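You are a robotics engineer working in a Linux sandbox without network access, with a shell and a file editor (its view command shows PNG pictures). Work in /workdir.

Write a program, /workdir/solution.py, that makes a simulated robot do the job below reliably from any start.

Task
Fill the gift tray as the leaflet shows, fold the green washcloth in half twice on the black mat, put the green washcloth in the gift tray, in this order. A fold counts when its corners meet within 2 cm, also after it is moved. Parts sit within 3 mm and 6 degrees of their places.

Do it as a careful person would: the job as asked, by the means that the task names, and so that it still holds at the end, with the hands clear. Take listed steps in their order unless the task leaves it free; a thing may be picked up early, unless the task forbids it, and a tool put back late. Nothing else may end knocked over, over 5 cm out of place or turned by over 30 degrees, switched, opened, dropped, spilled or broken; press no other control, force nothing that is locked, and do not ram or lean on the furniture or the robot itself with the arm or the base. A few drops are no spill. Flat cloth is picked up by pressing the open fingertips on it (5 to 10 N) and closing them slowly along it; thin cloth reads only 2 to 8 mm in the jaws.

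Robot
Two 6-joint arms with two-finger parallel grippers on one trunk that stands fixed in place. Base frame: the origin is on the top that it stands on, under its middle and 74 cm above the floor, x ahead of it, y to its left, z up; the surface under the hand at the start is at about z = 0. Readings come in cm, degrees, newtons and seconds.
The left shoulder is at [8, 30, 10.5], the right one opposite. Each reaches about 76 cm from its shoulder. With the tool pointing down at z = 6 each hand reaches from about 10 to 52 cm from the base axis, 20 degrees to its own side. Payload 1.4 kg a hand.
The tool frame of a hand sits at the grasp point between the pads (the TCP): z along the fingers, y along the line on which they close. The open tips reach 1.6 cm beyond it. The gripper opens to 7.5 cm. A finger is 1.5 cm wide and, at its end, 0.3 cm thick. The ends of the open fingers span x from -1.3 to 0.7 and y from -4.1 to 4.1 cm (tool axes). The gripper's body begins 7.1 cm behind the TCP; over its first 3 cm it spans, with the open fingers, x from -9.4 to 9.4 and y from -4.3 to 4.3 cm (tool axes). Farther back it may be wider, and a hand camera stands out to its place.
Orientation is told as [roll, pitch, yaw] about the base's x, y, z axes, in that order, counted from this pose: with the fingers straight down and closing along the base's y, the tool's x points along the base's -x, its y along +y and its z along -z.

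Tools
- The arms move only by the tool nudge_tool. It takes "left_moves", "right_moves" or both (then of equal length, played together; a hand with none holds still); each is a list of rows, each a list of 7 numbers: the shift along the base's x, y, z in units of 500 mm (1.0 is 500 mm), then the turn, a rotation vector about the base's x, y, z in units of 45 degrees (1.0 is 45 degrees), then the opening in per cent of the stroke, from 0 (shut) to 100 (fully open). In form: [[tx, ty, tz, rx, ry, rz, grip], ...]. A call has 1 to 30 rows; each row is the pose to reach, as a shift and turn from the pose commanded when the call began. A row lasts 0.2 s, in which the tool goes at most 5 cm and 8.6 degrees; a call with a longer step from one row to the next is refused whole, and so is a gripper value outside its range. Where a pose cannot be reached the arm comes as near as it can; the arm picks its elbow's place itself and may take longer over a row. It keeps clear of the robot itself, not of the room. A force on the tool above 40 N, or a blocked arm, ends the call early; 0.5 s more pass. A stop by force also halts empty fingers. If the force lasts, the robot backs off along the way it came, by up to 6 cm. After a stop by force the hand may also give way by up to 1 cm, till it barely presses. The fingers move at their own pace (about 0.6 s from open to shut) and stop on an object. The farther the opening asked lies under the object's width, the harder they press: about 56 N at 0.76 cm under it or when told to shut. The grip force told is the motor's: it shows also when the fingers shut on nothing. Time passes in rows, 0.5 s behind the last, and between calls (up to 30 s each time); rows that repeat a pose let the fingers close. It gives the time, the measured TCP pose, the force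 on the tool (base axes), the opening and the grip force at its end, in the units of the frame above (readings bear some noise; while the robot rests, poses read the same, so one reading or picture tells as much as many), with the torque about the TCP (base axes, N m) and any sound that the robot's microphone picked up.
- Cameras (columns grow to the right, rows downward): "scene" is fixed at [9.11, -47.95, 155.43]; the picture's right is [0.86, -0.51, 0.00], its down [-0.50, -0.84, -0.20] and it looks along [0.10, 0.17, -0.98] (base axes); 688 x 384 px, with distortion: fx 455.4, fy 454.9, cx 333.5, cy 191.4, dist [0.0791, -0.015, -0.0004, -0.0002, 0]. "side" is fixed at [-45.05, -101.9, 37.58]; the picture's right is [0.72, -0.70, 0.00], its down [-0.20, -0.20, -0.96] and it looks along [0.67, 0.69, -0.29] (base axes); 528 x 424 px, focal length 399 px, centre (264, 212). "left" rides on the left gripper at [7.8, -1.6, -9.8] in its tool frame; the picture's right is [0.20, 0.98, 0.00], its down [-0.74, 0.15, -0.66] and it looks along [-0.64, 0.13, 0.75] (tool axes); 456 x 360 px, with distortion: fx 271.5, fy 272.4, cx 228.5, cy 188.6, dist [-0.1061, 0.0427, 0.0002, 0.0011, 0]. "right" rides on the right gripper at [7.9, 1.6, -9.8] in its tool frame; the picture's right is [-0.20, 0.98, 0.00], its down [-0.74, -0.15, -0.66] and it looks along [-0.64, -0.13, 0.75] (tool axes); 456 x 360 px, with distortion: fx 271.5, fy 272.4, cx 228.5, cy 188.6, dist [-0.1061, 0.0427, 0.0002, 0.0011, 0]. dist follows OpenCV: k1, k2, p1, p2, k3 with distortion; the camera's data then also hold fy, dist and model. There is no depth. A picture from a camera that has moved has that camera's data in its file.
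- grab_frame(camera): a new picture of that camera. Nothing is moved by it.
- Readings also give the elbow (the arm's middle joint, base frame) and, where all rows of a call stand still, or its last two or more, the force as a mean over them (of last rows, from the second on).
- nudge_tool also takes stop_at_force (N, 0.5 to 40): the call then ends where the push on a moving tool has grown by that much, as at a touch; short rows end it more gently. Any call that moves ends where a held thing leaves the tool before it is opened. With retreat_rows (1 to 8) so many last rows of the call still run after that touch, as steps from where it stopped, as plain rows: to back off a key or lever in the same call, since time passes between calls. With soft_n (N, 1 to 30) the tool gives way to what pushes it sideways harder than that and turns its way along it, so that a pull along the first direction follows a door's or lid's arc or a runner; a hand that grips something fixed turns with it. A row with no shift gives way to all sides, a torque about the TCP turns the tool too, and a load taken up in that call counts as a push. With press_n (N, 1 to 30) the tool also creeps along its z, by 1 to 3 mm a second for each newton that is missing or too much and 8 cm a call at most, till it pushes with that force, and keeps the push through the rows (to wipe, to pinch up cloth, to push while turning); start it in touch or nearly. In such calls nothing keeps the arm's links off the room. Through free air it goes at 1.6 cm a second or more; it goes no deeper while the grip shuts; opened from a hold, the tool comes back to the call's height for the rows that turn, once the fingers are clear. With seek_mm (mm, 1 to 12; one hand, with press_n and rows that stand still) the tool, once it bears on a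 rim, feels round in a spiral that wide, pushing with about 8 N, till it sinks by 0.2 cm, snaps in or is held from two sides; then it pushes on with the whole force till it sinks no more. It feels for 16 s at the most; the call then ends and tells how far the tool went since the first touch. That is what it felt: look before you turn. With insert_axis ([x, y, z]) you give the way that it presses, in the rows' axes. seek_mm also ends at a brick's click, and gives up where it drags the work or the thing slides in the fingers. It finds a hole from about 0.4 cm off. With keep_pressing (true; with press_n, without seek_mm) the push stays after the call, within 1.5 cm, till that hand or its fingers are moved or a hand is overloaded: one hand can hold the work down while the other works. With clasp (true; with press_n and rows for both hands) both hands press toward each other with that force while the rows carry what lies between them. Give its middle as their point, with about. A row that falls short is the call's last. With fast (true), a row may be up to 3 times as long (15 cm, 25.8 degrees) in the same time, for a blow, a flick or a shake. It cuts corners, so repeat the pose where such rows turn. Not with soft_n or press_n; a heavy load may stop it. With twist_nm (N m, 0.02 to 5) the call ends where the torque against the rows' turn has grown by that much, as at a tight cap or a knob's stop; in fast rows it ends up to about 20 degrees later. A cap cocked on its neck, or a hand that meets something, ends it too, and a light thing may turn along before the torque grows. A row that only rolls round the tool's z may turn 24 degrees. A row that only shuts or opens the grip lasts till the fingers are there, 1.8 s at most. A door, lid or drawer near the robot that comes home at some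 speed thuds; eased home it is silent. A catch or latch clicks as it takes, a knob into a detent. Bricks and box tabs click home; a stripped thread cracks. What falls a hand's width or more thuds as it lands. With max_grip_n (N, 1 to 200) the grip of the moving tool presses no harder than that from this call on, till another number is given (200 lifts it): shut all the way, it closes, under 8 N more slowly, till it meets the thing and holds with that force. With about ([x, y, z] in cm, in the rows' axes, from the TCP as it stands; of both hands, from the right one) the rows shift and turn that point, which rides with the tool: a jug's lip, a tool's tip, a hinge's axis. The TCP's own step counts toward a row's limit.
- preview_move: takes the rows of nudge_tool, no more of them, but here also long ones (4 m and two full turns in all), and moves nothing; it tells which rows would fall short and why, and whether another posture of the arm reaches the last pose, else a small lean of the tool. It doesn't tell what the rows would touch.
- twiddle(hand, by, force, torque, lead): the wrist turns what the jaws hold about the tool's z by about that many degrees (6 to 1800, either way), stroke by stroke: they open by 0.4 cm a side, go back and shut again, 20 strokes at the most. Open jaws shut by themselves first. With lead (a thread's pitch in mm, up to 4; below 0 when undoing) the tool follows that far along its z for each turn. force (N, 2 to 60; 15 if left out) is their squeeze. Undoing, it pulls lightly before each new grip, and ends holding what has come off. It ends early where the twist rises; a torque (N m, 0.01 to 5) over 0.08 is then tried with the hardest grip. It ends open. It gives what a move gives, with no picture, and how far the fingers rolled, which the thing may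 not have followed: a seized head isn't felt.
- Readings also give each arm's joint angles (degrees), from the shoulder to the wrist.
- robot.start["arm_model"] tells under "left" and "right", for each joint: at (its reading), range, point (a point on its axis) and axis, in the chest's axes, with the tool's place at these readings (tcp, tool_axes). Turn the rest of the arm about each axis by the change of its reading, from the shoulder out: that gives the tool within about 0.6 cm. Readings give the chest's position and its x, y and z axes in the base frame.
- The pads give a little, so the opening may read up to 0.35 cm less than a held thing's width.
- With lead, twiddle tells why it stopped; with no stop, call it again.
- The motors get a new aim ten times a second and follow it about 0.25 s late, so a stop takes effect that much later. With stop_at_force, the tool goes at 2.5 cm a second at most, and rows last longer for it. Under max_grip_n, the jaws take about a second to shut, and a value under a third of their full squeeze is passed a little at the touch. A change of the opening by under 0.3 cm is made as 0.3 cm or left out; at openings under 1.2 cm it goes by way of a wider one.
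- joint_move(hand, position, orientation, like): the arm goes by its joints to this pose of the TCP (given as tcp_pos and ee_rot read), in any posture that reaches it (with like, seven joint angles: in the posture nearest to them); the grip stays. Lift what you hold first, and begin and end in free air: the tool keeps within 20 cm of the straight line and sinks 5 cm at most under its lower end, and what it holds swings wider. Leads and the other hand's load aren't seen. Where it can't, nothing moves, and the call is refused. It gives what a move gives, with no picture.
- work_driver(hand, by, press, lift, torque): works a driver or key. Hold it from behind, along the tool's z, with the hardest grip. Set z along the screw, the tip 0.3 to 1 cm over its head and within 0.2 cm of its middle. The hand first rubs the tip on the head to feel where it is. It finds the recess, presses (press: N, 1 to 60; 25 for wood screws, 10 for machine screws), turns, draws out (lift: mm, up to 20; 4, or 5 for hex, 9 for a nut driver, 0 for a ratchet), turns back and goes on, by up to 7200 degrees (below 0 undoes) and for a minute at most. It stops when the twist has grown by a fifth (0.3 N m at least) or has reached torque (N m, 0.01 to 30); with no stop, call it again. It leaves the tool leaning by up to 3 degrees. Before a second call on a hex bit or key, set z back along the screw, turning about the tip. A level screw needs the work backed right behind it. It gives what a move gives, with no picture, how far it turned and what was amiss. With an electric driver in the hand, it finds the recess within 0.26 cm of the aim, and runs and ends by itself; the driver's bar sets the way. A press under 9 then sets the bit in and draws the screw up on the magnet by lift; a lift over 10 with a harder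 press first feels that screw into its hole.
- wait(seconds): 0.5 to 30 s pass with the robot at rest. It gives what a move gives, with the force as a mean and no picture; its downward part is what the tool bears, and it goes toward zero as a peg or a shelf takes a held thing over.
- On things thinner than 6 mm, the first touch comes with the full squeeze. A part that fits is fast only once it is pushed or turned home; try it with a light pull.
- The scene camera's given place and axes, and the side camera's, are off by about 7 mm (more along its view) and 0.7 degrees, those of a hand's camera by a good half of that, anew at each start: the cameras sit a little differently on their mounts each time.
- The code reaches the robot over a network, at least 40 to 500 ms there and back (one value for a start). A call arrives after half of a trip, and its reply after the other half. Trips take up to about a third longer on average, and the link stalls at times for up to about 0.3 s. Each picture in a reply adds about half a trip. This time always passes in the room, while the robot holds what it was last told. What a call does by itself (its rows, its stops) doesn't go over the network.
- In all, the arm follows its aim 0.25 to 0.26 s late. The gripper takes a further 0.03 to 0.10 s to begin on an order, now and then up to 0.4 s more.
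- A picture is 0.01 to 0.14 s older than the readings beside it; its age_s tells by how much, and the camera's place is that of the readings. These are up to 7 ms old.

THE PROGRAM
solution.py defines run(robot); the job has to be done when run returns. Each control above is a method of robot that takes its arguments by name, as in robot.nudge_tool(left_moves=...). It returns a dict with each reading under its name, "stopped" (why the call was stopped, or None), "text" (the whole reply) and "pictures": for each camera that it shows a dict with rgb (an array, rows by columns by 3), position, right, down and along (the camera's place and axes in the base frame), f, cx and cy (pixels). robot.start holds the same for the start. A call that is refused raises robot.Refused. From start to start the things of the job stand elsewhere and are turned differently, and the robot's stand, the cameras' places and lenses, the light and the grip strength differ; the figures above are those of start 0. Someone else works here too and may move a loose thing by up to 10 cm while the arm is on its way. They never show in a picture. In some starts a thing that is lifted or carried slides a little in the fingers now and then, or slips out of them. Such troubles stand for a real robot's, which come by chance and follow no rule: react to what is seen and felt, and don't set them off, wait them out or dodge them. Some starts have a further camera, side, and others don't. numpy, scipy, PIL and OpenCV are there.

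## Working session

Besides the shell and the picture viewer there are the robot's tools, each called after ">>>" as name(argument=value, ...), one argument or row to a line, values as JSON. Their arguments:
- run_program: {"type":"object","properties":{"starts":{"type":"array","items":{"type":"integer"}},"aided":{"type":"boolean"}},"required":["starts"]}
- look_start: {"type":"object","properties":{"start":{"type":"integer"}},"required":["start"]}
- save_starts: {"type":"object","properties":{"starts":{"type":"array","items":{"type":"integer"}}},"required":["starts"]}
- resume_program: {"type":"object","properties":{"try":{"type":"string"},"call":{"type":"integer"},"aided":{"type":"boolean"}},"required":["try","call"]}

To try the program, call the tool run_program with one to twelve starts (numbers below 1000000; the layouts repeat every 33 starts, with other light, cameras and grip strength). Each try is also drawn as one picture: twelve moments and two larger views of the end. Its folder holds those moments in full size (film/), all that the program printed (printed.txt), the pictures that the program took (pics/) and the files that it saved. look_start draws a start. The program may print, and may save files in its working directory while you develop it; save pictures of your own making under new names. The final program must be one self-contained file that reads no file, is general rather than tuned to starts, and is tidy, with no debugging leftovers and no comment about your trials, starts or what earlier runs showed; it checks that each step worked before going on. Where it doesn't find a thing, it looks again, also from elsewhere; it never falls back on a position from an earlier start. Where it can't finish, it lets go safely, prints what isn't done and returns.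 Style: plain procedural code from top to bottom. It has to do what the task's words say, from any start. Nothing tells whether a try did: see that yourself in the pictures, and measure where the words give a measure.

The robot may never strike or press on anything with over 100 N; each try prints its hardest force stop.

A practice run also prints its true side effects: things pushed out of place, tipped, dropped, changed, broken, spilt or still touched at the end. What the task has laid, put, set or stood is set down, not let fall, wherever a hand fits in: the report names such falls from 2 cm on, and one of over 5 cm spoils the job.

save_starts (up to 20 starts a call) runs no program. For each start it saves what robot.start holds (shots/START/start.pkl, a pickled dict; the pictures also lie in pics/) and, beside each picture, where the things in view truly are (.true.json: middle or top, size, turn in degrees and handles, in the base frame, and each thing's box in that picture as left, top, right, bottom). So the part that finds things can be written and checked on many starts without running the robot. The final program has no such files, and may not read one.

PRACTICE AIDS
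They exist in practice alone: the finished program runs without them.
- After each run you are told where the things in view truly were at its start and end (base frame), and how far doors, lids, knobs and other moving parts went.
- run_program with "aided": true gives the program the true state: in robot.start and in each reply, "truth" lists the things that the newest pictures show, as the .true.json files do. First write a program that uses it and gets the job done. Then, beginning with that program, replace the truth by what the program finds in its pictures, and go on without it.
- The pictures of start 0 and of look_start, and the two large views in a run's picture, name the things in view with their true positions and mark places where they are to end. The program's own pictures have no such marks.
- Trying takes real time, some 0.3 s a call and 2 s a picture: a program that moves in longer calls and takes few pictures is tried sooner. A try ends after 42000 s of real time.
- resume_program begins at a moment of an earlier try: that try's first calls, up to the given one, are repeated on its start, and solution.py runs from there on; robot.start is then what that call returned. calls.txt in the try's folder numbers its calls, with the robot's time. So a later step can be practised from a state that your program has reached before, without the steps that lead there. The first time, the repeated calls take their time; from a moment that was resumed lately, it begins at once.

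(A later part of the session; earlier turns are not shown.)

>>> run_program(
  starts=[3042,3043,3044,3045,3046,3047,3048,3050,3049,3055,3060,3082],
  aided=true,
)

```text
start 3042: the program ran to its end; ended at 142 s after 89 calls; force stops 0; side effects: none; picture: runs/045_start3042/film.png
truly, at the start (base frame, cm): votive glass middle [4.0, -52.3, 1.8], turned -139.0 degrees; pink votive candle middle [17.9, -57.4, 3.4], turned 171.0 degrees; votive glass middle [14.0, -69.7, 1.8], turned -167.0 degrees; cream votive candle middle [30.6, -65.8, 3.4], turned -22.0 degrees; votive glass middle [45.8, -52.8, 1.8], turned 134.0 degrees; purple votive candle middle [41.5, -61.1, 3.4], turned -179.0 degrees; votive glass middle [59.2, -58.8, 1.8], turned 82.0 degrees; blue votive candle middle [33.8, -53.7, 3.4], turned 147.0 degrees; green washcloth middle [29.9, 1.4, 0.6], its own corners [[14.9, 15.6, 0.6], [15.6, -12.5, 0.6], [44.0, -12.3, 0.6], [43.3, 15.8, 0.6]], 100% lying open; black mat top [29.8, 1.5, 0.3], turned -90.0 degrees; gift tray top [28.8, -28.4, 0.6], turned -90.0 degrees; probe thermometer middle [9.4, -80.0, 0.9], turned 0.0 degrees; jar lid middle [12.2, -88.8, 8.4], turned -150.0 degrees; candle jar middle [12.2, -88.8, 4.5], turned -150.0 degrees; copper tray middle [9.5, -89.5, 0.7], turned -88.0 degrees; plastic beaker middle [4.9, -90.0, 3.5], turned -58.0 degrees
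truly, at the end (base frame, cm): votive glass middle [4.0, -52.3, 1.8], turned -139.0 degrees; pink votive candle middle [17.9, -57.4, 3.4], turned 171.0 degrees; votive glass middle [14.0, -69.7, 1.8], turned -167.0 degrees; cream votive candle middle [30.6, -65.8, 3.4], turned -22.0 degrees; votive glass middle [45.8, -52.8, 1.8], turned 134.0 degrees; purple votive candle middle [41.5, -61.1, 3.4], turned -179.0 degrees; votive glass middle [59.2, -58.8, 1.8], turned 82.0 degrees; blue votive candle middle [33.8, -53.7, 3.4], turned 147.0 degrees; green washcloth middle [28.5, -27.5, 2.0], its own corners [[23.8, -35.3, 3.4], [23.7, -34.6, 0.9], [23.6, -35.7, 1.0], [23.8, -35.7, 1.7]], 26% lying open; black mat top [29.8, 1.5, 0.3], turned -90.0 degrees; gift tray top [28.8, -28.4, 0.6], turned -90.0 degrees; gift tray middle [28.8, -32.0, 1.4], turned -90.0 degrees; leaflet middle [56.4, -25.6, 13.3], turned -91.0 degrees; candle lid middle [72.8, -39.0, 8.2], turned 110.0 degrees; finished candle middle [72.8, -39.0, 4.3], turned 110.0 degrees

start 3043: the program ran to its end; ended at 146 s after 92 calls; force stops 0; side effects: none; picture: runs/045_start3043/film.png
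truly, at the start (base frame, cm): votive glass middle [7.6, -49.4, 1.8], turned 15.0 degrees; pink votive candle middle [24.3, -59.5, 3.4], turned -118.0 degrees; votive glass middle [12.1, -61.0, 1.8], turned 4.0 degrees; cream votive candle middle [12.7, -69.1, 3.4], turned -143.0 degrees; votive glass middle [36.8, -55.9, 1.8], turned 22.0 degrees; purple votive candle middle [45.4, -64.7, 3.4], turned 74.0 degrees; votive glass middle [44.8, -55.3, 1.8], turned 179.0 degrees; blue votive candle middle [32.1, -69.5, 3.4], turned -28.0 degrees; green washcloth middle [29.9, 1.4, 0.6], its own corners [[14.9, 15.6, 0.6], [15.6, -12.5, 0.6], [44.0, -12.3, 0.6], [43.3, 15.8, 0.6]], 100% lying open; black mat top [29.8, 1.5, 0.3], turned -90.0 degrees; gift tray top [28.8, -28.4, 0.6], turned -90.0 degrees; probe thermometer middle [9.4, -80.0, 0.9], turned 0.0 degrees; jar lid middle [12.2, -88.8, 8.4], turned -150.0 degrees; candle jar middle [12.2, -88.8, 4.5], turned -150.0 degrees; copper tray middle [9.5, -89.5, 0.7], turned -88.0 degrees; plastic beaker middle [4.9, -90.0, 3.5], turned -58.0 degrees
truly, at the end (base frame, cm): votive glass middle [7.6, -49.4, 1.8], turned 15.0 degrees; pink votive candle middle [24.3, -59.5, 3.4], turned -118.0 degrees; votive glass middle [12.1, -61.0, 1.8], turned 4.0 degrees; cream votive candle middle [12.7, -69.1, 3.4], turned -143.0 degrees; votive glass middle [36.8, -55.9, 1.8], turned 22.0 degrees; purple votive candle middle [45.4, -64.7, 3.4], turned 74.0 degrees; votive glass middle [44.8, -55.3, 1.8], turned 179.0 degrees; blue votive candle middle [32.1, -69.5, 3.4], turned -28.0 degrees; green washcloth middle [28.5, -27.5, 1.9], its own corners [[23.1, -34.1, 3.7], [22.7, -34.5, 0.9], [22.6, -34.7, 1.4],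 [23.3, -35.6, 1.5]], 26% lying open; black mat top [29.8, 1.5, 0.3], turned -90.0 degrees; gift tray top [28.8, -28.4, 0.6], turned -90.0 degrees; gift tray middle [28.8, -32.0, 1.4], turned -90.0 degrees; leaflet middle [56.7, -25.0, 13.3], turned -90.0 degrees

start 3044: the program ran to its end; ended at 174 s after 92 calls; force stops 0; side effects: none; picture: runs/045_start3044/film.png
truly, at the start (base frame, cm): votive glass middle [23.3, -69.3, 1.8], turned -24.0 degrees; pink votive candle middle [9.8, -55.6, 3.4], turned 87.0 degrees; votive glass middle [25.9, -51.5, 1.8], turned 64.0 degrees; cream votive candle middle [0.4, -43.3, 3.4], turned 121.0 degrees; votive glass middle [1.1, -61.5, 1.8], turned 84.0 degrees; purple votive candle middle [34.1, -51.8, 3.4], turned 17.0 degrees; votive glass middle [48.1, -71.1, 1.8], turned 167.0 degrees; blue votive candle middle [41.9, -56.6, 3.4], turned -45.0 degrees; green washcloth middle [29.9, 1.4, 0.6], its own corners [[14.9, 15.6, 0.6], [15.6, -12.5, 0.6], [44.0, -12.3, 0.6], [43.3, 15.8, 0.6]], 100% lying open; black mat top [29.8, 1.5, 0.3], turned -90.0 degrees; gift tray top [28.8, -28.4, 0.6], turned -90.0 degrees; probe thermometer middle [9.4, -80.0, 0.9], turned 0.0 degrees; jar lid middle [12.2, -88.8, 8.4], turned -150.0 degrees; candle jar middle [12.2, -88.8, 4.5], turned -150.0 degrees; gift tray middle [28.8, -32.0, 1.4], turned -90.0 degrees; copper tray middle [9.5, -89.5, 0.7], turned -88.0 degrees
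truly, at the end (base frame, cm): votive glass middle [23.3, -69.3, 1.8], turned -24.0 degrees; pink votive candle middle [9.8, -55.6, 3.4], turned 87.0 degrees; votive glass middle [25.9, -51.5, 1.8], turned 64.0 degrees; cream votive candle middle [0.4, -43.3, 3.4], turned 121.0 degrees; votive glass middle [1.1, -61.5, 1.8], turned 84.0 degrees; purple votive candle middle [34.1, -51.8, 3.4], turned 17.0 degrees; votive glass middle [48.1, -71.1, 1.8], turned 167.0 degrees; blue votive candle middle [41.9, -56.6, 3.4], turned -45.0 degrees; green washcloth middle [29.2, -27.0, 2.1], its own corners [[23.2, -33.9, 3.2], [23.6, -33.8, 0.9], [23.1, -34.0, 1.5], [23.6, -34.7, 1.7]], 26% lying open; black mat top [29.8, 1.5, 0.3], turned -90.0 degrees; gift tray top [28.8, -28.4, 0.6], turned -90.0 degrees; gift tray middle [28.8, -32.0, 1.4], turned -90.0 degrees; leaflet middle [56.7, -25.0, 13.3], turned -90.0 degrees; candle lid middle [72.8, -39.0, 8.2], turned 110.0 degrees; finished candle middle [72.8, -39.0, 4.3], turned 110.0 degrees

start 3045: the program ran to its end; ended at 148 s after 92 calls; force stops 0; side effects: none; picture: runs/045_start3045/film.png
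truly, at the start (base frame, cm): votive glass middle [5.9, -63.2, 1.8], turned -97.0 degrees; pink votive candle middle [30.2, -59.1, 3.4], turned -178.0 degrees; votive glass middle [33.0, -66.5, 1.8], turned -140.0 degrees; cream votive candle middle [4.7, -43.1, 3.4], turned -55.0 degrees; votive glass middle [2.0, -52.2, 1.8], turned 96.0 degrees; purple votive candle middle [40.8, -68.4, 3.4], turned -91.0 degrees; votive glass middle [45.3, -53.0, 1.8], turned 72.0 degrees; blue votive candle middle [17.1, -56.5, 3.4], turned 179.0 degrees; green washcloth middle [29.9, 1.4, 0.6], its own corners [[14.9, 15.6, 0.6], [15.6, -12.5, 0.6], [44.0, -12.3, 0.6], [43.3, 15.8, 0.6]], 100% lying open; black mat top [29.8, 1.5, 0.3], turned -90.0 degrees; gift tray top [28.8, -28.4, 0.6], turned -90.0 degrees; gift tray middle [28.8, -32.0, 1.4], turned -90.0 degrees; leaflet middle [56.7, -25.0, 13.3], turned -90.0 degrees; candle lid middle [72.8, -39.0, 8.2], turned 110.0 degrees; finished candle middle [72.8, -39.0, 4.3], turned 110.0 degrees; waxed wick middle [72.0, -55.9, 6.5], turned 90.0 degrees
truly, at the end (base frame, cm): votive glass middle [5.9, -63.2, 1.8], turned -97.0 degrees; pink votive candle middle [30.2, -59.1, 3.4], turned -178.0 degrees; votive glass middle [33.0, -66.5, 1.8], turned -140.0 degrees; cream votive candle middle [4.7, -43.1, 3.4], turned -55.0 degrees; votive glass middle [2.0, -52.2, 1.8], turned 96.0 degrees; purple votive candle middle [40.8, -68.4, 3.4], turned -91.0 degrees; votive glass middle [45.3, -53.0, 1.8], turned 72.0 degrees; blue votive candle middle [17.1, -56.5, 3.4], turned 179.0 degrees; green washcloth middle [28.8, -27.2, 2.0], its own corners [[23.1, -34.3, 3.4], [23.5, -34.4, 0.9], [23.0, -34.4, 1.6], [23.4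, -35.0, 1.9]], 26% lying open; black mat top [29.8, 1.5, 0.3], turned -90.0 degrees; gift tray top [28.8, -28.4, 0.6], turned -90.0 degrees; gift tray middle [28.8, -32.0, 1.4], turned -90.0 degrees; leaflet middle [56.7, -25.0, 13.3], turned -90.0 degrees; candle lid middle [72.8, -39.0, 8.2], turned 110.0 degrees; finished candle middle [72.8, -39.0, 4.3], turned 110.0 degrees

start 3046: the program ran to its end; ended at 140 s after 91 calls; force stops 0; side effects: none; picture: runs/045_start3046/film.png
truly, at the start (base frame, cm): votive glass middle [20.8, -64.0, 1.8], turned 147.0 degrees; pink votive candle middle [41.6, -61.8, 3.4], turned -100.0 degrees; votive glass middle [16.6, -54.9, 1.8], turned -114.0 degrees; cream votive candle middle [6.9, -48.9, 3.4], turned 20.0 degrees; votive glass middle [30.2, -51.2, 1.8], turned -49.0 degrees; purple votive candle middle [63.3, -56.8, 3.4], turned 91.0 degrees; votive glass middle [47.2, -53.3, 1.8], turned -33.0 degrees; blue votive candle middle [32.9, -65.4, 3.4], turned 155.0 degrees; green washcloth middle [29.9, 1.4, 0.6], its own corners [[14.9, 15.6, 0.6], [15.6, -12.5, 0.6], [44.0, -12.3, 0.6], [43.3, 15.8, 0.6]], 100% lying open; black mat top [29.8, 1.5, 0.3], turned -90.0 degrees; gift tray top [28.8, -28.4, 0.6], turned -90.0 degrees; probe thermometer middle [9.4, -80.0, 0.9], turned 0.0 degrees; jar lid middle [12.2, -88.8, 8.4], turned -150.0 degrees; candle jar middle [12.2, -88.8, 4.5], turned -150.0 degrees; copper tray middle [9.5, -89.5, 0.7], turned -88.0 degrees; plastic beaker middle [4.9, -90.0, 3.5], turned -58.0 degrees
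truly, at the end (base frame, cm): votive glass middle [20.8, -64.0, 1.8], turned 147.0 degrees; pink votive candle middle [41.6, -61.8, 3.4], turned -100.0 degrees; votive glass middle [16.6, -54.9, 1.8], turned -114.0 degrees; cream votive candle middle [6.9, -48.9, 3.4], turned 20.0 degrees; votive glass middle [30.2, -51.2, 1.8], turned -49.0 degrees; purple votive candle middle [63.3, -56.8, 3.4], turned 91.0 degrees; votive glass middle [47.2, -53.3, 1.8], turned -33.0 degrees; blue votive candle middle [32.9, -65.4, 3.4], turned 155.0 degrees; green washcloth middle [28.9, -27.4, 2.0], its own corners [[23.2, -34.1, 3.4], [23.4, -34.6, 0.9], [22.8, -34.3, 1.6], [23.6, -35.4, 1.5]], 26% lying open; black mat top [29.8, 1.5, 0.3], turned -90.0 degrees; gift tray top [28.8, -28.4, 0.6], turned -90.0 degrees; gift tray middle [28.8, -32.0, 1.4], turned -90.0 degrees; leaflet middle [56.7, -25.0, 13.3], turned -90.0 degrees; candle lid middle [72.8, -39.0, 8.2], turned 110.0 degrees; finished candle middle [72.8, -39.0, 4.3], turned 110.0 degrees

start 3047: the program ran to its end; ended at 159 s after 91 calls; force stops 0; side effects: none; picture: runs/045_start3047/film.png
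truly, at the start (base frame, cm): votive glass middle [45.0, -70.2, 1.8], turned -4.0 degrees; pink votive candle middle [39.4, -58.7, 3.4], turned -59.0 degrees; votive glass middle [5.5, -47.8, 1.8], turned -130.0 degrees; cream votive candle middle [37.5, -51.3, 3.4], turned 83.0 degrees; votive glass middle [15.1, -52.8, 1.8], turned -149.0 degrees; purple votive candle middle [30.7, -61.0, 3.4], turned 167.0 degrees; votive glass middle [28.1, -71.2, 1.8], turned -75.0 degrees; blue votive candle middle [11.9, -64.5, 3.4], turned 26.0 degrees; green washcloth middle [30.2, 0.7, 0.6], its own corners [[14.9, 14.6, 0.6], [16.2, -13.5, 0.6], [44.6, -12.7, 0.6], [43.3, 15.4, 0.6]], 100% lying open; black mat top [29.8, 1.5, 0.3], turned -90.0 degrees; gift tray top [28.8, -28.4, 0.6], turned -90.0 degrees; probe thermometer middle [9.4, -80.0, 0.9], turned 0.0 degrees; jar lid middle [12.2, -88.8, 8.4], turned -150.0 degrees; candle jar middle [12.2, -88.8, 4.5], turned -150.0 degrees; gift tray middle [28.8, -32.0, 1.4], turned -90.0 degrees; copper tray middle [9.5, -89.5, 0.7], turned -88.0 degrees
truly, at the end (base frame, cm): votive glass middle [45.0, -70.2, 1.8], turned -4.0 degrees; pink votive candle middle [39.4, -58.7, 3.4], turned -59.0 degrees; votive glass middle [5.5, -47.8, 1.8], turned -130.0 degrees; cream votive candle middle [37.5, -51.3, 3.4], turned 83.0 degrees; votive glass middle [15.1, -52.8, 1.8], turned -149.0 degrees; purple votive candle middle [30.7, -61.0, 3.4], turned 167.0 degrees; votive glass middle [28.1, -71.2, 1.8], turned -75.0 degrees; blue votive candle middle [11.9, -64.5, 3.4], turned 26.0 degrees; green washcloth middle [28.9, -26.7, 2.0], its own corners [[23.2, -33.7, 3.4], [23.1, -33.7, 0.9], [22.6, -33.6, 1.8],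 [23.4, -34.3, 1.8]], 26% lying open; black mat top [29.8, 1.5, 0.3], turned -90.0 degrees; gift tray top [28.8, -28.4, 0.6], turned -90.0 degrees; gift tray middle [28.8, -32.0, 1.4], turned -90.0 degrees; leaflet middle [56.7, -25.0, 13.3], turned -90.0 degrees; candle lid middle [72.8, -39.0, 8.2], turned 110.0 degrees; finished candle middle [72.8, -39.0, 4.3], turned 110.0 degrees

start 3048: the program ran to its end; ended at 147 s after 90 calls; force stops 0; side effects: none; picture: runs/045_start3048/film.png
truly, at the start (base frame, cm): votive glass middle [33.2, -68.7, 1.8], turned 73.0 degrees; pink votive candle middle [35.1, -57.0, 3.4], turned 92.0 degrees; votive glass middle [9.2, -55.7, 1.8], turned -161.0 degrees; cream votive candle middle [10.8, -66.2, 3.4], turned -68.0 degrees; votive glass middle [52.0, -59.1, 1.8], turned -170.0 degrees; purple votive candle middle [57.1, -51.0, 3.4], turned -74.0 degrees; votive glass middle [43.8, -52.1, 1.8], turned 131.0 degrees; blue votive candle middle [18.9, -55.1, 3.4], turned 35.0 degrees; green washcloth middle [29.9, 1.4, 0.6], its own corners [[14.9, 15.6, 0.6], [15.6, -12.5, 0.6], [44.0, -12.3, 0.6], [43.3, 15.8, 0.6]], 100% lying open; black mat top [29.8, 1.5, 0.3], turned -90.0 degrees; gift tray top [28.8, -28.4, 0.6], turned -90.0 degrees; probe thermometer middle [9.4, -80.0, 0.9], turned 0.0 degrees; jar lid middle [12.2, -88.8, 8.4], turned -150.0 degrees; candle jar middle [12.2, -88.8, 4.5], turned -150.0 degrees; copper tray middle [9.5, -89.5, 0.7], turned -88.0 degrees; plastic beaker middle [4.9, -90.0, 3.5], turned -58.0 degrees
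truly, at the end (base frame, cm): votive glass middle [33.2, -68.7, 1.8], turned 73.0 degrees; pink votive candle middle [35.1, -57.0, 3.4], turned 92.0 degrees; votive glass middle [9.2, -55.7, 1.8], turned -161.0 degrees; cream votive candle middle [10.8, -66.2, 3.4], turned -68.0 degrees; votive glass middle [52.0, -59.1, 1.8], turned -170.0 degrees; purple votive candle middle [57.1, -51.0, 3.4], turned -74.0 degrees; votive glass middle [43.8, -52.1, 1.8], turned 131.0 degrees; blue votive candle middle [18.9, -55.1, 3.4], turned 35.0 degrees; green washcloth middle [28.9, -27.6, 2.0], its own corners [[23.3, -34.9, 3.5], [23.8, -34.5, 0.9], [23.5, -35.3, 1.2], [23.7, -35.3, 1.8]], 26% lying open; black mat top [29.8, 1.5, 0.3], turned -90.0 degrees; gift tray top [28.8, -28.4, 0.6], turned -90.0 degrees; gift tray middle [28.8, -32.0, 1.4], turned -90.0 degrees; leaflet middle [56.7, -25.0, 13.3], turned -90.0 degrees; finished candle middle [72.8, -39.0, 4.3], turned 110.0 degrees

start 3050: the program ran to its end; ended at 135 s after 92 calls; force stops 0; side effects: none; picture: runs/045_start3050/film.png
truly, at the start (base frame, cm): votive glass middle [27.6, -71.9, 1.8], turned -5.0 degrees; pink votive candle middle [13.2, -56.8, 3.4], turned -3.0 degrees; votive glass middle [20.9, -61.3, 1.8], turned 79.0 degrees; cream votive candle middle [55.8, -54.8, 3.4], turned -159.0 degrees; votive glass middle [22.1, -52.6, 1.8], turned 134.0 degrees; purple votive candle middle [40.2, -62.1, 3.4], turned -21.0 degrees; votive glass middle [30.7, -54.0, 1.8], turned 100.0 degrees; blue votive candle middle [39.3, -53.4, 3.4], turned 31.0 degrees; green washcloth middle [29.9, 1.4, 0.6], its own corners [[14.9, 15.6, 0.6], [15.6, -12.5, 0.6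], [44.0, -12.3, 0.6], [43.3, 15.8, 0.6]], 100% lying open; black mat top [29.8, 1.5, 0.3], turned -90.0 degrees; gift tray top [28.8, -28.4, 0.6], turned -90.0 degrees; probe thermometer middle [9.4, -80.0, 0.9], turned 0.0 degrees; jar lid middle [12.2, -88.8, 8.4], turned -150.0 degrees; candle jar middle [12.2, -88.8, 4.5], turned -150.0 degrees; gift tray middle [28.8, -32.0, 1.4], turned -90.0 degrees; copper tray middle [9.5, -89.5, 0.7], turned -88.0 degrees
truly, at the end (base frame, cm): votive glass middle [27.6, -71.9, 1.8], turned -5.0 degrees; pink votive candle middle [13.2, -56.8, 3.4], turned -3.0 degrees; votive glass middle [20.9, -61.3, 1.8], turned 79.0 degrees; cream votive candle middle [55.8, -54.8, 3.4], turned -159.0 degrees; votive glass middle [22.1, -52.6, 1.8], turned 134.0 degrees; purple votive candle middle [40.2, -62.1, 3.4], turned -21.0 degrees; votive glass middle [30.7, -54.0, 1.8], turned 100.0 degrees; blue votive candle middle [39.3, -53.4, 3.4], turned 31.0 degrees; green washcloth middle [28.8, -27.2, 2.0], its own corners [[23.6, -34.4, 3.3], [23.7, -34.5, 0.9], [23.4, -34.7, 1.5], [24.4, -35.5, 1.5]], 27% lying open; black mat top [29.8, 1.5, 0.3], turned -90.0 degrees; gift tray top [28.8, -28.4, 0.6], turned -90.0 degrees; gift tray middle [28.8, -32.0, 1.4], turned -90.0 degrees; leaflet middle [56.7, -25.0, 13.3], turned -90.0 degrees; candle lid middle [72.8, -39.0, 8.2], turned 110.0 degrees; finished candle middle [72.8, -39.0, 4.3], turned 110.0 degrees

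start 3049: the program ran to its end; ended at 150 s after 93 calls; force stops 0; side effects: none; picture: runs/045_start3049/film.png
truly, at the start (base frame, cm): votive glass middle [11.4, -13.8, 1.8], turned 115.0 degrees; pink votive candle middle [21.2, -30.0, 3.4], turned 126.0 degrees; votive glass middle [27.4, -20.6, 1.8], turned 86.0 degrees; cream votive candle middle [40.4, -20.9, 3.4], turned -73.0 degrees; votive glass middle [54.9, -22.4, 1.8], turned 16.0 degrees; purple votive candle middle [33.2, -41.9, 3.4], turned 178.0 degrees; votive glass middle [31.2, -30.9, 1.8], turned 52.0 degrees; blue votive candle middle [22.0, -37.7, 3.4], turned 178.0 degrees; green washcloth middle [29.9, 31.4, 0.6], its own corners [[14.9, 45.6, 0.6], [15.6, 17.5, 0.6], [44.0, 17.7, 0.6], [43.3, 45.8, 0.6]], 100% lying open; black mat top [29.8, 31.5, 0.3], turned -90.0 degrees; gift tray top [28.8, 1.6, 0.6], turned -90.0 degrees; leaflet middle [56.3, 6.6, 13.3], turned -91.0 degrees; gift tray middle [28.8, -2.0, 1.4], turned -90.0 degrees; waxed wick middle [72.0, -30.7, 6.5], turned 90.0 degrees; waxed wick middle [72.0, -25.9, 6.5], turned 90.0 degrees; waxed wick middle [72.0, -35.5, 6.5], turned 90.0 degrees
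truly, at the end (base frame, cm): votive glass middle [11.4, -13.8, 1.8], turned 115.0 degrees; pink votive candle middle [21.2, -30.0, 3.4], turned 126.0 degrees; votive glass middle [27.4, -20.6, 1.8], turned 86.0 degrees; cream votive candle middle [40.4, -20.9, 3.4], turned -73.0 degrees; votive glass middle [54.9, -22.4, 1.8], turned 16.0 degrees; purple votive candle middle [33.2, -41.9, 3.4], turned 178.0 degrees; votive glass middle [31.2, -30.9, 1.8], turned 52.0 degrees; blue votive candle middle [22.0, -37.7, 3.4], turned 178.0 degrees; green washcloth middle [29.3, 3.4, 2.1], its own corners [[23.3, -2.9, 3.2], [23.5, -3.1, 0.9], [23.1, -3.5, 1.3], [23.7, -4.3, 1.4]], 25% lying open; black mat top [29.8, 31.5, 0.3], turned -90.0 degrees; gift tray top [28.8, 1.6, 0.6], turned -90.0 degrees; gift tray middle [28.8, -2.0, 1.4], turned -90.0 degrees; leaflet middle [56.3, 6.6, 13.3], turned -91.0 degrees; candle lid middle [72.8, -9.0, 8.2], turned 110.0 degrees; finished candle middle [72.8, -9.0, 4.3], turned 110.0 degrees; waxed wick middle [72.0, -25.9, 6.5], turned 90.0 degrees

start 3055: the program ran to its end; ended at 143 s after 93 calls; force stops 0; side effects: none; picture: runs/045_start3055/film.png
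truly, at the start (base frame, cm): votive glass middle [35.7, -24.2, 1.8], turned 9.0 degrees; pink votive candle middle [19.0, -39.6, 3.4], turned 53.0 degrees; votive glass middle [44.7, -40.7, 1.8], turned -91.0 degrees; cream votive candle middle [49.3, -26.6, 3.4], turned 111.0 degrees; votive glass middle [24.9, -22.3, 1.8], turned 18.0 degrees; purple votive candle middle [16.7, -24.6, 3.4], turned 151.0 degrees; votive glass middle [11.7, -13.1, 1.8], turned 172.0 degrees; blue votive candle middle [-4.0, -13.9, 3.4], turned -118.0 degrees; green washcloth middle [29.9, 31.4, 0.6], its own corners [[14.9, 45.6, 0.6], [15.6, 17.5, 0.6], [44.0, 17.7, 0.6], [43.3, 45.8, 0.6]], 100% lying open; black mat top [29.8, 31.5, 0.3], turned -90.0 degrees; gift tray top [28.8, 1.6, 0.6], turned -90.0 degrees; gift tray middle [28.8, -2.0, 1.4], turned -90.0 degrees; leaflet middle [56.7, 5.0, 13.3], turned -90.0 degrees; waxed wick middle [72.0, -30.7, 6.5], turned 90.0 degrees; waxed wick middle [72.0, -25.9, 6.5], turned 90.0 degrees; waxed wick middle [72.0, -35.5, 6.5], turned 90.0 degrees
truly, at the end (base frame, cm): votive glass middle [35.7, -24.2, 1.8], turned 9.0 degrees; pink votive candle middle [19.0, -39.6, 3.4], turned 53.0 degrees; votive glass middle [44.7, -40.7, 1.8], turned -91.0 degrees; cream votive candle middle [49.3, -26.6, 3.4], turned 111.0 degrees; votive glass middle [24.9, -22.3, 1.8], turned 18.0 degrees; purple votive candle middle [16.7, -24.6, 3.4], turned 151.0 degrees; votive glass middle [11.7, -13.1, 1.8], turned 172.0 degrees; blue votive candle middle [-4.0, -13.9, 3.4], turned -118.0 degrees; green washcloth middle [29.4, 3.1, 2.0], its own corners [[23.4, -4.1, 3.7], [23.6, -4.0, 0.9], [23.7, -3.5, 1.8], [23.8, -4.3, 2.3]],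 25% lying open; black mat top [29.8, 31.5, 0.3], turned -90.0 degrees; gift tray top [28.8, 1.6, 0.6], turned -90.0 degrees; gift tray middle [28.8, -2.0, 1.4], turned -90.0 degrees; leaflet middle [56.7, 5.0, 13.3], turned -90.0 degrees; candle lid middle [72.8, -9.0, 8.2], turned 110.0 degrees; waxed wick middle [72.0, -25.9, 6.5], turned 90.0 degrees

start 3060: the program ran to its end; ended at 139 s after 89 calls; force stops 0; side effects: none; picture: runs/045_start3060/film.png
truly, at the start (base frame, cm): votive glass middle [41.0, -30.2, 1.8], turned -65.0 degrees; pink votive candle middle [24.4, -38.7, 3.4], turned -125.0 degrees; votive glass middle [58.9, -28.3, 1.8], turned 29.0 degrees; cream votive candle middle [9.3, -12.8, 3.4], turned 41.0 degrees; votive glass middle [33.8, -42.2, 1.8], turned 137.0 degrees; purple votive candle middle [50.1, -20.2, 3.4], turned 82.0 degrees; votive glass middle [41.8, -22.2, 1.8], turned 89.0 degrees; blue votive candle middle [26.7, -23.9, 3.4], turned -41.0 degrees; green washcloth middle [30.2, 30.5, 0.6], its own corners [[15.0, 44.4, 0.6], [16.2, 16.3, 0.6], [44.5, 17.1, 0.6], [43.4, 45.2, 0.6]], 100% lying open; black mat top [29.8, 31.5, 0.3], turned -90.0 degrees; gift tray top [28.8, 1.6, 0.6], turned -90.0 degrees; gift tray middle [28.8, -2.0, 1.4], turned -90.0 degrees; leaflet middle [56.7, 5.0, 13.3], turned -90.0 degrees; waxed wick middle [72.0, -30.7, 6.5], turned 90.0 degrees; waxed wick middle [72.0, -25.9, 6.5], turned 90.0 degrees; waxed wick middle [72.0, -35.5, 6.5], turned 90.0 degrees
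truly, at the end (base frame, cm): votive glass middle [41.0, -30.2, 1.8], turned -65.0 degrees; pink votive candle middle [24.4, -38.7, 3.4], turned -125.0 degrees; votive glass middle [58.9, -28.3, 1.8], turned 29.0 degrees; cream votive candle middle [9.3, -12.8, 3.4], turned 41.0 degrees; votive glass middle [33.8, -42.2, 1.8], turned 137.0 degrees; purple votive candle middle [50.1, -20.2, 3.4], turned 82.0 degrees; votive glass middle [41.8, -22.2, 1.8], turned 89.0 degrees; blue votive candle middle [26.7, -23.9, 3.4], turned -41.0 degrees; green washcloth middle [29.4, 2.8, 1.9], its own corners [[22.9, -4.0, 3.6], [23.4, -4.0, 0.9], [23.4, -3.7, 1.6], [23.3, -4.4, 2.0]], 26% lying open; black mat top [29.8, 31.5, 0.3], turned -90.0 degrees; gift tray top [28.8, 1.6, 0.6], turned -90.0 degrees; gift tray middle [28.8, -2.0, 1.4], turned -90.0 degrees; leaflet middle [56.7, 5.0, 13.3], turned -90.0 degrees; candle lid middle [72.8, -9.0, 8.2], turned 110.0 degrees; finished candle middle [72.8, -9.0, 4.3], turned 110.0 degrees; waxed wick middle [72.0, -25.9, 6.5], turned 90.0 degrees

start 3082: the program ran to its end; ended at 148 s after 92 calls; force stops 0; side effects: none; picture: runs/045_start3082/film.png
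truly, at the start (base frame, cm): votive glass middle [11.4, -13.8, 1.8], turned 115.0 degrees; pink votive candle middle [21.2, -30.0, 3.4], turned 126.0 degrees; votive glass middle [27.4, -20.6, 1.8], turned 86.0 degrees; cream votive candle middle [40.4, -20.9, 3.4], turned -73.0 degrees; votive glass middle [54.9, -22.4, 1.8], turned 16.0 degrees; purple votive candle middle [33.2, -41.9, 3.4], turned 178.0 degrees; votive glass middle [31.2, -30.9, 1.8], turned 52.0 degrees; blue votive candle middle [22.0, -37.7, 3.4], turned 178.0 degrees; green washcloth middle [29.9, 31.4, 0.6], its own corners [[14.9, 45.6, 0.6], [15.6, 17.5, 0.6], [44.0, 17.7, 0.6], [43.3, 45.8, 0.6]], 100% lying open; black mat top [29.8, 31.5, 0.3], turned -90.0 degrees; gift tray top [28.8, 1.6, 0.6], turned -90.0 degrees; leaflet middle [56.3, 6.6, 13.3], turned -91.0 degrees; gift tray middle [28.8, -2.0, 1.4], turned -90.0 degrees; waxed wick middle [72.0, -30.7, 6.5], turned 90.0 degrees; waxed wick middle [72.0, -25.9, 6.5], turned 90.0 degrees; waxed wick middle [72.0, -35.5, 6.5], turned 90.0 degrees
truly, at the end (base frame, cm): votive glass middle [11.4, -13.8, 1.8], turned 115.0 degrees; pink votive candle middle [21.2, -30.0, 3.4], turned 126.0 degrees; votive glass middle [27.4, -20.6, 1.8], turned 86.0 degrees; cream votive candle middle [40.4, -20.9, 3.4], turned -73.0 degrees; votive glass middle [54.9, -22.4, 1.8], turned 16.0 degrees; purple votive candle middle [33.2, -41.9, 3.4], turned 178.0 degrees; votive glass middle [31.2, -30.9, 1.8], turned 52.0 degrees; blue votive candle middle [22.0, -37.7, 3.4], turned 178.0 degrees; green washcloth middle [29.4, 3.1, 2.0], its own corners [[23.9, -4.0, 3.3], [24.2, -4.2, 0.9], [23.7, -4.3, 1.6], [25.1, -4.8, 1.8]],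 26% lying open; black mat top [29.8, 31.5, 0.3], turned -90.0 degrees; gift tray top [28.8, 1.6, 0.6], turned -90.0 degrees; gift tray middle [28.8, -2.0, 1.4], turned -90.0 degrees; leaflet middle [56.3, 6.6, 13.3], turned -91.0 degrees; candle lid middle [72.8, -9.0, 8.2], turned 110.0 degrees; finished candle middle [72.8, -9.0, 4.3], turned 110.0 degrees; waxed wick middle [72.0, -25.9, 6.5], turned 90.0 degrees
```

```bash
cd /workdir && ls && grep -n "PINCHES" -B25 -A25 src/a_core.py | sed -n 1,120p
```

```text
__pycache__
all.txt
build.sh
c35.pkl
c38.pkl
cal.pkl
cal2.pkl
casts.pkl
cs.py
cv.py
design.py
e1.py
ed.py
fallen016.pkl
final_v1.py
final_v2.py
final_v3.py
final_v4.py
final_v5.py
fits016.pkl
geo.py
layouts.pkl
lint.py
mont.py
mv.py
o1.txt
o2.txt
off.py
pics
picsets.pkl
probe1.py
rp.py
runs
shots
sm.py
sm2.py
sm3.py
sm4.py
sm5.py
sm6.py
sm7.py
solution.py
src
src_bak_028
src_bak_ctx10
src_bak_ctx11
src_bak_ctx6
src_bak_ctx7
src_bak_v2
src_bak_v3
src_bak_v4
src_bak_v5
start0
startpics.pkl
t1.py
t10.py
t100.py
t101.py
t102.py
t103.py
t104.py
t11.py
t12.py
t13.py
t14.py
t15.py
t16.py
t17.py
t18.py
t19.py
t2.py
t20.py
t21.py
t22.py
t23.py
t24.py
t25.py
t26.py
t27.py
t28.py
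t29.py
t3.py
t30.py
t31.py
t32.py
t33.py
t34.py
t35.py
t36.py
t37.py
t38.py
t39.py
t4.py
t40.py
t41.py
t42.py
t43.py
t44.py
t45.py
t46.py
t47.py
t48.py
t49.py
t5.py
t50.py
t51.py
t52.py
t53.py
t54.py
t55.py
t56.py
t57.py
t58.py
t59.py
t6.py
t60.py
t61.py
t62.py
t63.py
t64.py
t65.py
t66.py
t67.py
t68.py
t69.py
t7.py
t70.py
t71.py
t72.py
t73.py
t74.py
t75.py
t8.py
t80.py
t81.py
t82.py
t83.py
t84.py
t85.py
t86.py
t87.py
t88.py
t89.py
t9.py
t90.py
t91.py
t92.py
t93.py
t94.py
t95.py
t96.py
t97.py
t98.py
t99.py
up.py
v
37-BAY_CENTRE = np.array([0.0, 3.6, 0.6])
38-BAY_SIZE = np.array([23.2, 20.0, 30.0])
39-RECESSES = np.array([[x, -10.3, 2.65] for x in (9.0, 3.0, -3.0, -9.0)])
40-RECESS_RADIUS = 2.59
41-MAT_SIZE = np.array([31.0, 32.0, 0.3])
42-LEAFLET_SIZE, PROP_SIZE = np.array([32.0, 42.0, 1.0]), np.array([32.0, 27.0, 16.0])
43-LEAFLET_SLOPE = np.radians(57)
44-DRAWING_CENTRE, DRAWING_SCALE = np.array([6.55, -10.1, 0.0]), 0.443
45-CLOTH_SIZE = np.array([28.3, 28.3, 0.6])
46-CORNER_SIGNS = np.array([[-1, 1, 0], [-1, -1, 0], [1, -1, 0], [1, 1, 0]])
47-CANDLES = ('blue', 'purple', 'cream', 'pink')
48-SIZES = {'glass': (2.5, 3.5), **{colour: (2.07, 5.95) for colour in CANDLES}}
49-WICK, ROUNDING = 0.8, 0.05
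50-GRIP_HEIGHT = {'glass': 3.4, **{colour: 5.2 for colour in CANDLES}}
51-SEAT_HEIGHT = {'glass': 1.6, **{colour: 2.15 for colour in CANDLES}}
52-PILE_HEIGHT = {1: 0.6, 2: 1.0, 4: 2.0}
53-PILE_SIDES = {layers: CLOTH_SIZE[0] / np.array(parts)
54-              for layers, parts in ((1, [1, 1, 1, 1]), (2, [1, 2, 1, 2]), (4, [2, 2, 2, 2]))}
55-
56-# How cloth of one, two and four layers is pinched at an edge.
57-#   depth, margin: how far in the inner finger stands, and how far out the outer one
58-#   pile, tilt: how much higher the inner finger stands, and the greatest tilt for that
59-#   lead: by what share of the stroke the hand runs ahead, since the soft arm lags behind
60-#   lean, force: the hand's lean and its push
61-#   gap, hold: the least gap of a good pinch, when it is made and while it is carried
62:PINCHES = {
63-    1: SimpleNamespace(depth=3.2, margin=1.1, pile=0.3, tilt=5, lead=0.055,
64-                       lean=18, force=7, gap=0.29, hold=0.12, drop=1.5),
65-    2: SimpleNamespace(depth=3.6, margin=1.4, pile=0.5, tilt=10, lead=0.05,
66-                       lean=3, force=7, gap=0.55, hold=0.5, drop=0.0),
67-    4: SimpleNamespace(depth=5.2, margin=1.3, pile=1.25, tilt=22, lead=0.11,
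68-                       lean=5, force=4, gap=0.62, hold=0.12)}
69-PINCH_ATTEMPTS = 5
70-
71-# How much more lead a stroke needs that runs toward the arm's base.
72-SPLAY = 0.07
73-
74-# What a fully outstretched arm adds to a pinch's lead and depth, and to the length of the fold.
75-STRETCHED = SimpleNamespace(lead=0.12, depth=0.3, shift=0.25)
76-
77-# How much wider the hand comes down where the cloth lies close to the mat's edge.
78-SPARE = 0.8
79-
80-# How far a pinch usually drags the cloth; any more has gone into the jaws and will unroll.
81-USUAL_DRAG = 1.2
82-
83-# By how many degrees the folded cloth twists as it hangs from its corner.
84-TWIST = 5
85-
86-# Hue and its spread (degrees), least and greatest saturation, least brightness.
87-COLOURS = {'glass': (15, 17, 0.2, 2, 0.12), 'wood': (31, 6, 0.32, 2, 0.12),
```

```bash
cd /workdir && diff -r src src_bak_v5; cat build.sh; cat t95.py
```

```text
diff -r src/a_core.py src_bak_v5/a_core.py
64c64
<                        lean=18, force=7, gap=0.29, hold=0.12, drop=1.5),
---
>                        lean=18, force=7, gap=0.29, hold=0.12),
66c66
<                        lean=3, force=7, gap=0.55, hold=0.5, drop=0.0),
---
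>                        lean=3, force=7, gap=0.55, hold=0.5),
81a82,84
> 
> # From what height a folded edge sinks straight onto its place.
> LAST_DROP = 1.5
diff -r src/g_cloth.py src_bak_v5/g_cloth.py
312c312
<     """The way from the pinch over the cloth to the landing, but for the last drop."""
---
>     """The way from the pinch over the cloth to just above the landing."""
315,316c315
<     lifts = pinch.height * np.minimum(2.5 * np.minimum(shares, 1 - shares), 1)
<     lifts = np.maximum(lifts, pinch.style.drop)
---
>     lifts = np.clip(2.5 * pinch.height * np.minimum(shares, 1 - shares), LAST_DROP, pinch.height)
345,348c344,346
<     if style.drop:
<         sinking = translation(np.outer([0.5, 1], -style.drop * UP))
<         nudge({hand: rows_for(np.eye(4), sinking, 0) for hand in pinches})
<     log('landed', *[(hand_pose(hand)[:3, 3] - arc[-1, :3, 3] + style.drop * UP, finger_gap(hand)) for hand, arc in arcs.items()])
---
>     sinking = translation(np.outer([0.5, 1], -LAST_DROP * UP))
>     nudge({hand: rows_for(np.eye(4), sinking, 0) for hand in pinches})
>     log('landed', *[(hand_pose(hand)[:3, 3] - arc[-1, :3, 3] + LAST_DROP * UP, finger_gap(hand)) for hand, arc in arcs.items()])
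372,375c370
<     """Folds the left half onto the right half with the left hand; returns the new outline.
< 
<     The edge is drawn past its place as it lands, which pulls the outer layer tight.
<     """
---
>     """Folds the left half onto the right half with the left hand; returns the new outline."""
382c377
<                            shift=np.dot([0.15, -1.6, 1.7], [ahead, left, UP]))
---
>                            shift=np.dot([0.15, 0.05, 1.7], [ahead, left, UP]))
Only in src: x13.py
Only in src: x14.py
#!/bin/bash
# build.sh            -> final program;  build.sh dev [exp.py] -> with logging wrapper
cd /workdir
if [ -z "$1" ]; then cat src/[a-w]_*.py | grep -v '^ *log(' | grep -v 'view.fit = fit' > solution.py
else (cat src/[a-w]_*.py; echo; echo "MAIN = globals().get('run')"; cat src/dev.py; [ -n "$2" ] && cat src/xlib.py src/$2) > solution.py; fi
python3 -m py_compile solution.py && echo built $(wc -l < solution.py) lines
import numpy as np, itertools
C = {
424:[[24.1,-34.4,3.5],[24.1,-34.7,.9],[24.4,-35.4,1.2],[24.4,-35.2,2.1]],
425:[[23.3,-35.1,2.8],[24.5,-34.1,.9],[24.6,-35.2,1.1],[23.9,-35.2,1.8]],
426:[[23.5,-33.7,3.2],[23.7,-34.6,.9],[23.8,-35.2,1.2],[24.3,-35.3,1.8]],
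427:[[23.2,-33.8,3.3],[23.6,-33.4,.9],[23.2,-34.3,1.2],[23.2,-34.1,1.9]],
428:[[23.3,-34.0,3.5],[23.2,-34.7,.9],[23.1,-34.9,1.5],[23.8,-35.8,1.6]],
429:[[23.4,-33.9,3.2],[23.4,-34.5,.9],[24.0,-35.2,1.1],[24.0,-35.4,1.6]],
430:[[23.7,-34.3,3.6],[23.8,-34.8,.9],[23.3,-35.1,1.4],[24.5,-35.7,1.6]],
431:[[23.3,-34.2,3.6],[23.6,-34.7,.9],[23.6,-35.5,1.2],[23.8,-35.7,1.7]],
432:[[23.6,-34.1,3.5],[23.8,-34.9,.9],[23.8,-35.4,1.3],[24.5,-35.5,1.8]],
433:[[23.7,-34.1,3.6],[23.6,-34.3,.9],[23.5,-35.0,1.2],[24.2,-35.0,1.8]],
434:[[24.1,-33.7,3.5],[24.0,-34.3,.9],[23.5,-34.9,1.4],[24.4,-34.9,1.8]],
435:[[24.1,-34.1,3.1],[23.4,-34.9,.9],[23.6,-35.8,1.1],[23.8,-35.8,2.1]]}
for s,c in C.items():
    c=np.array(c)
    d2=max(np.linalg.norm(a[:2]-b[:2]) for a,b in itertools.combinations(c,2))
    d3=max(np.linalg.norm(a-b) for a,b in itertools.combinations(c,2))
    adj=[np.linalg.norm(c[i]-c[j]) for i,j in ((0,3),(1,2),(0,1),(3,2))]
    print(s,'2D %.2f 3D %.2f'%(d2,d3),np.round(adj,2))
```

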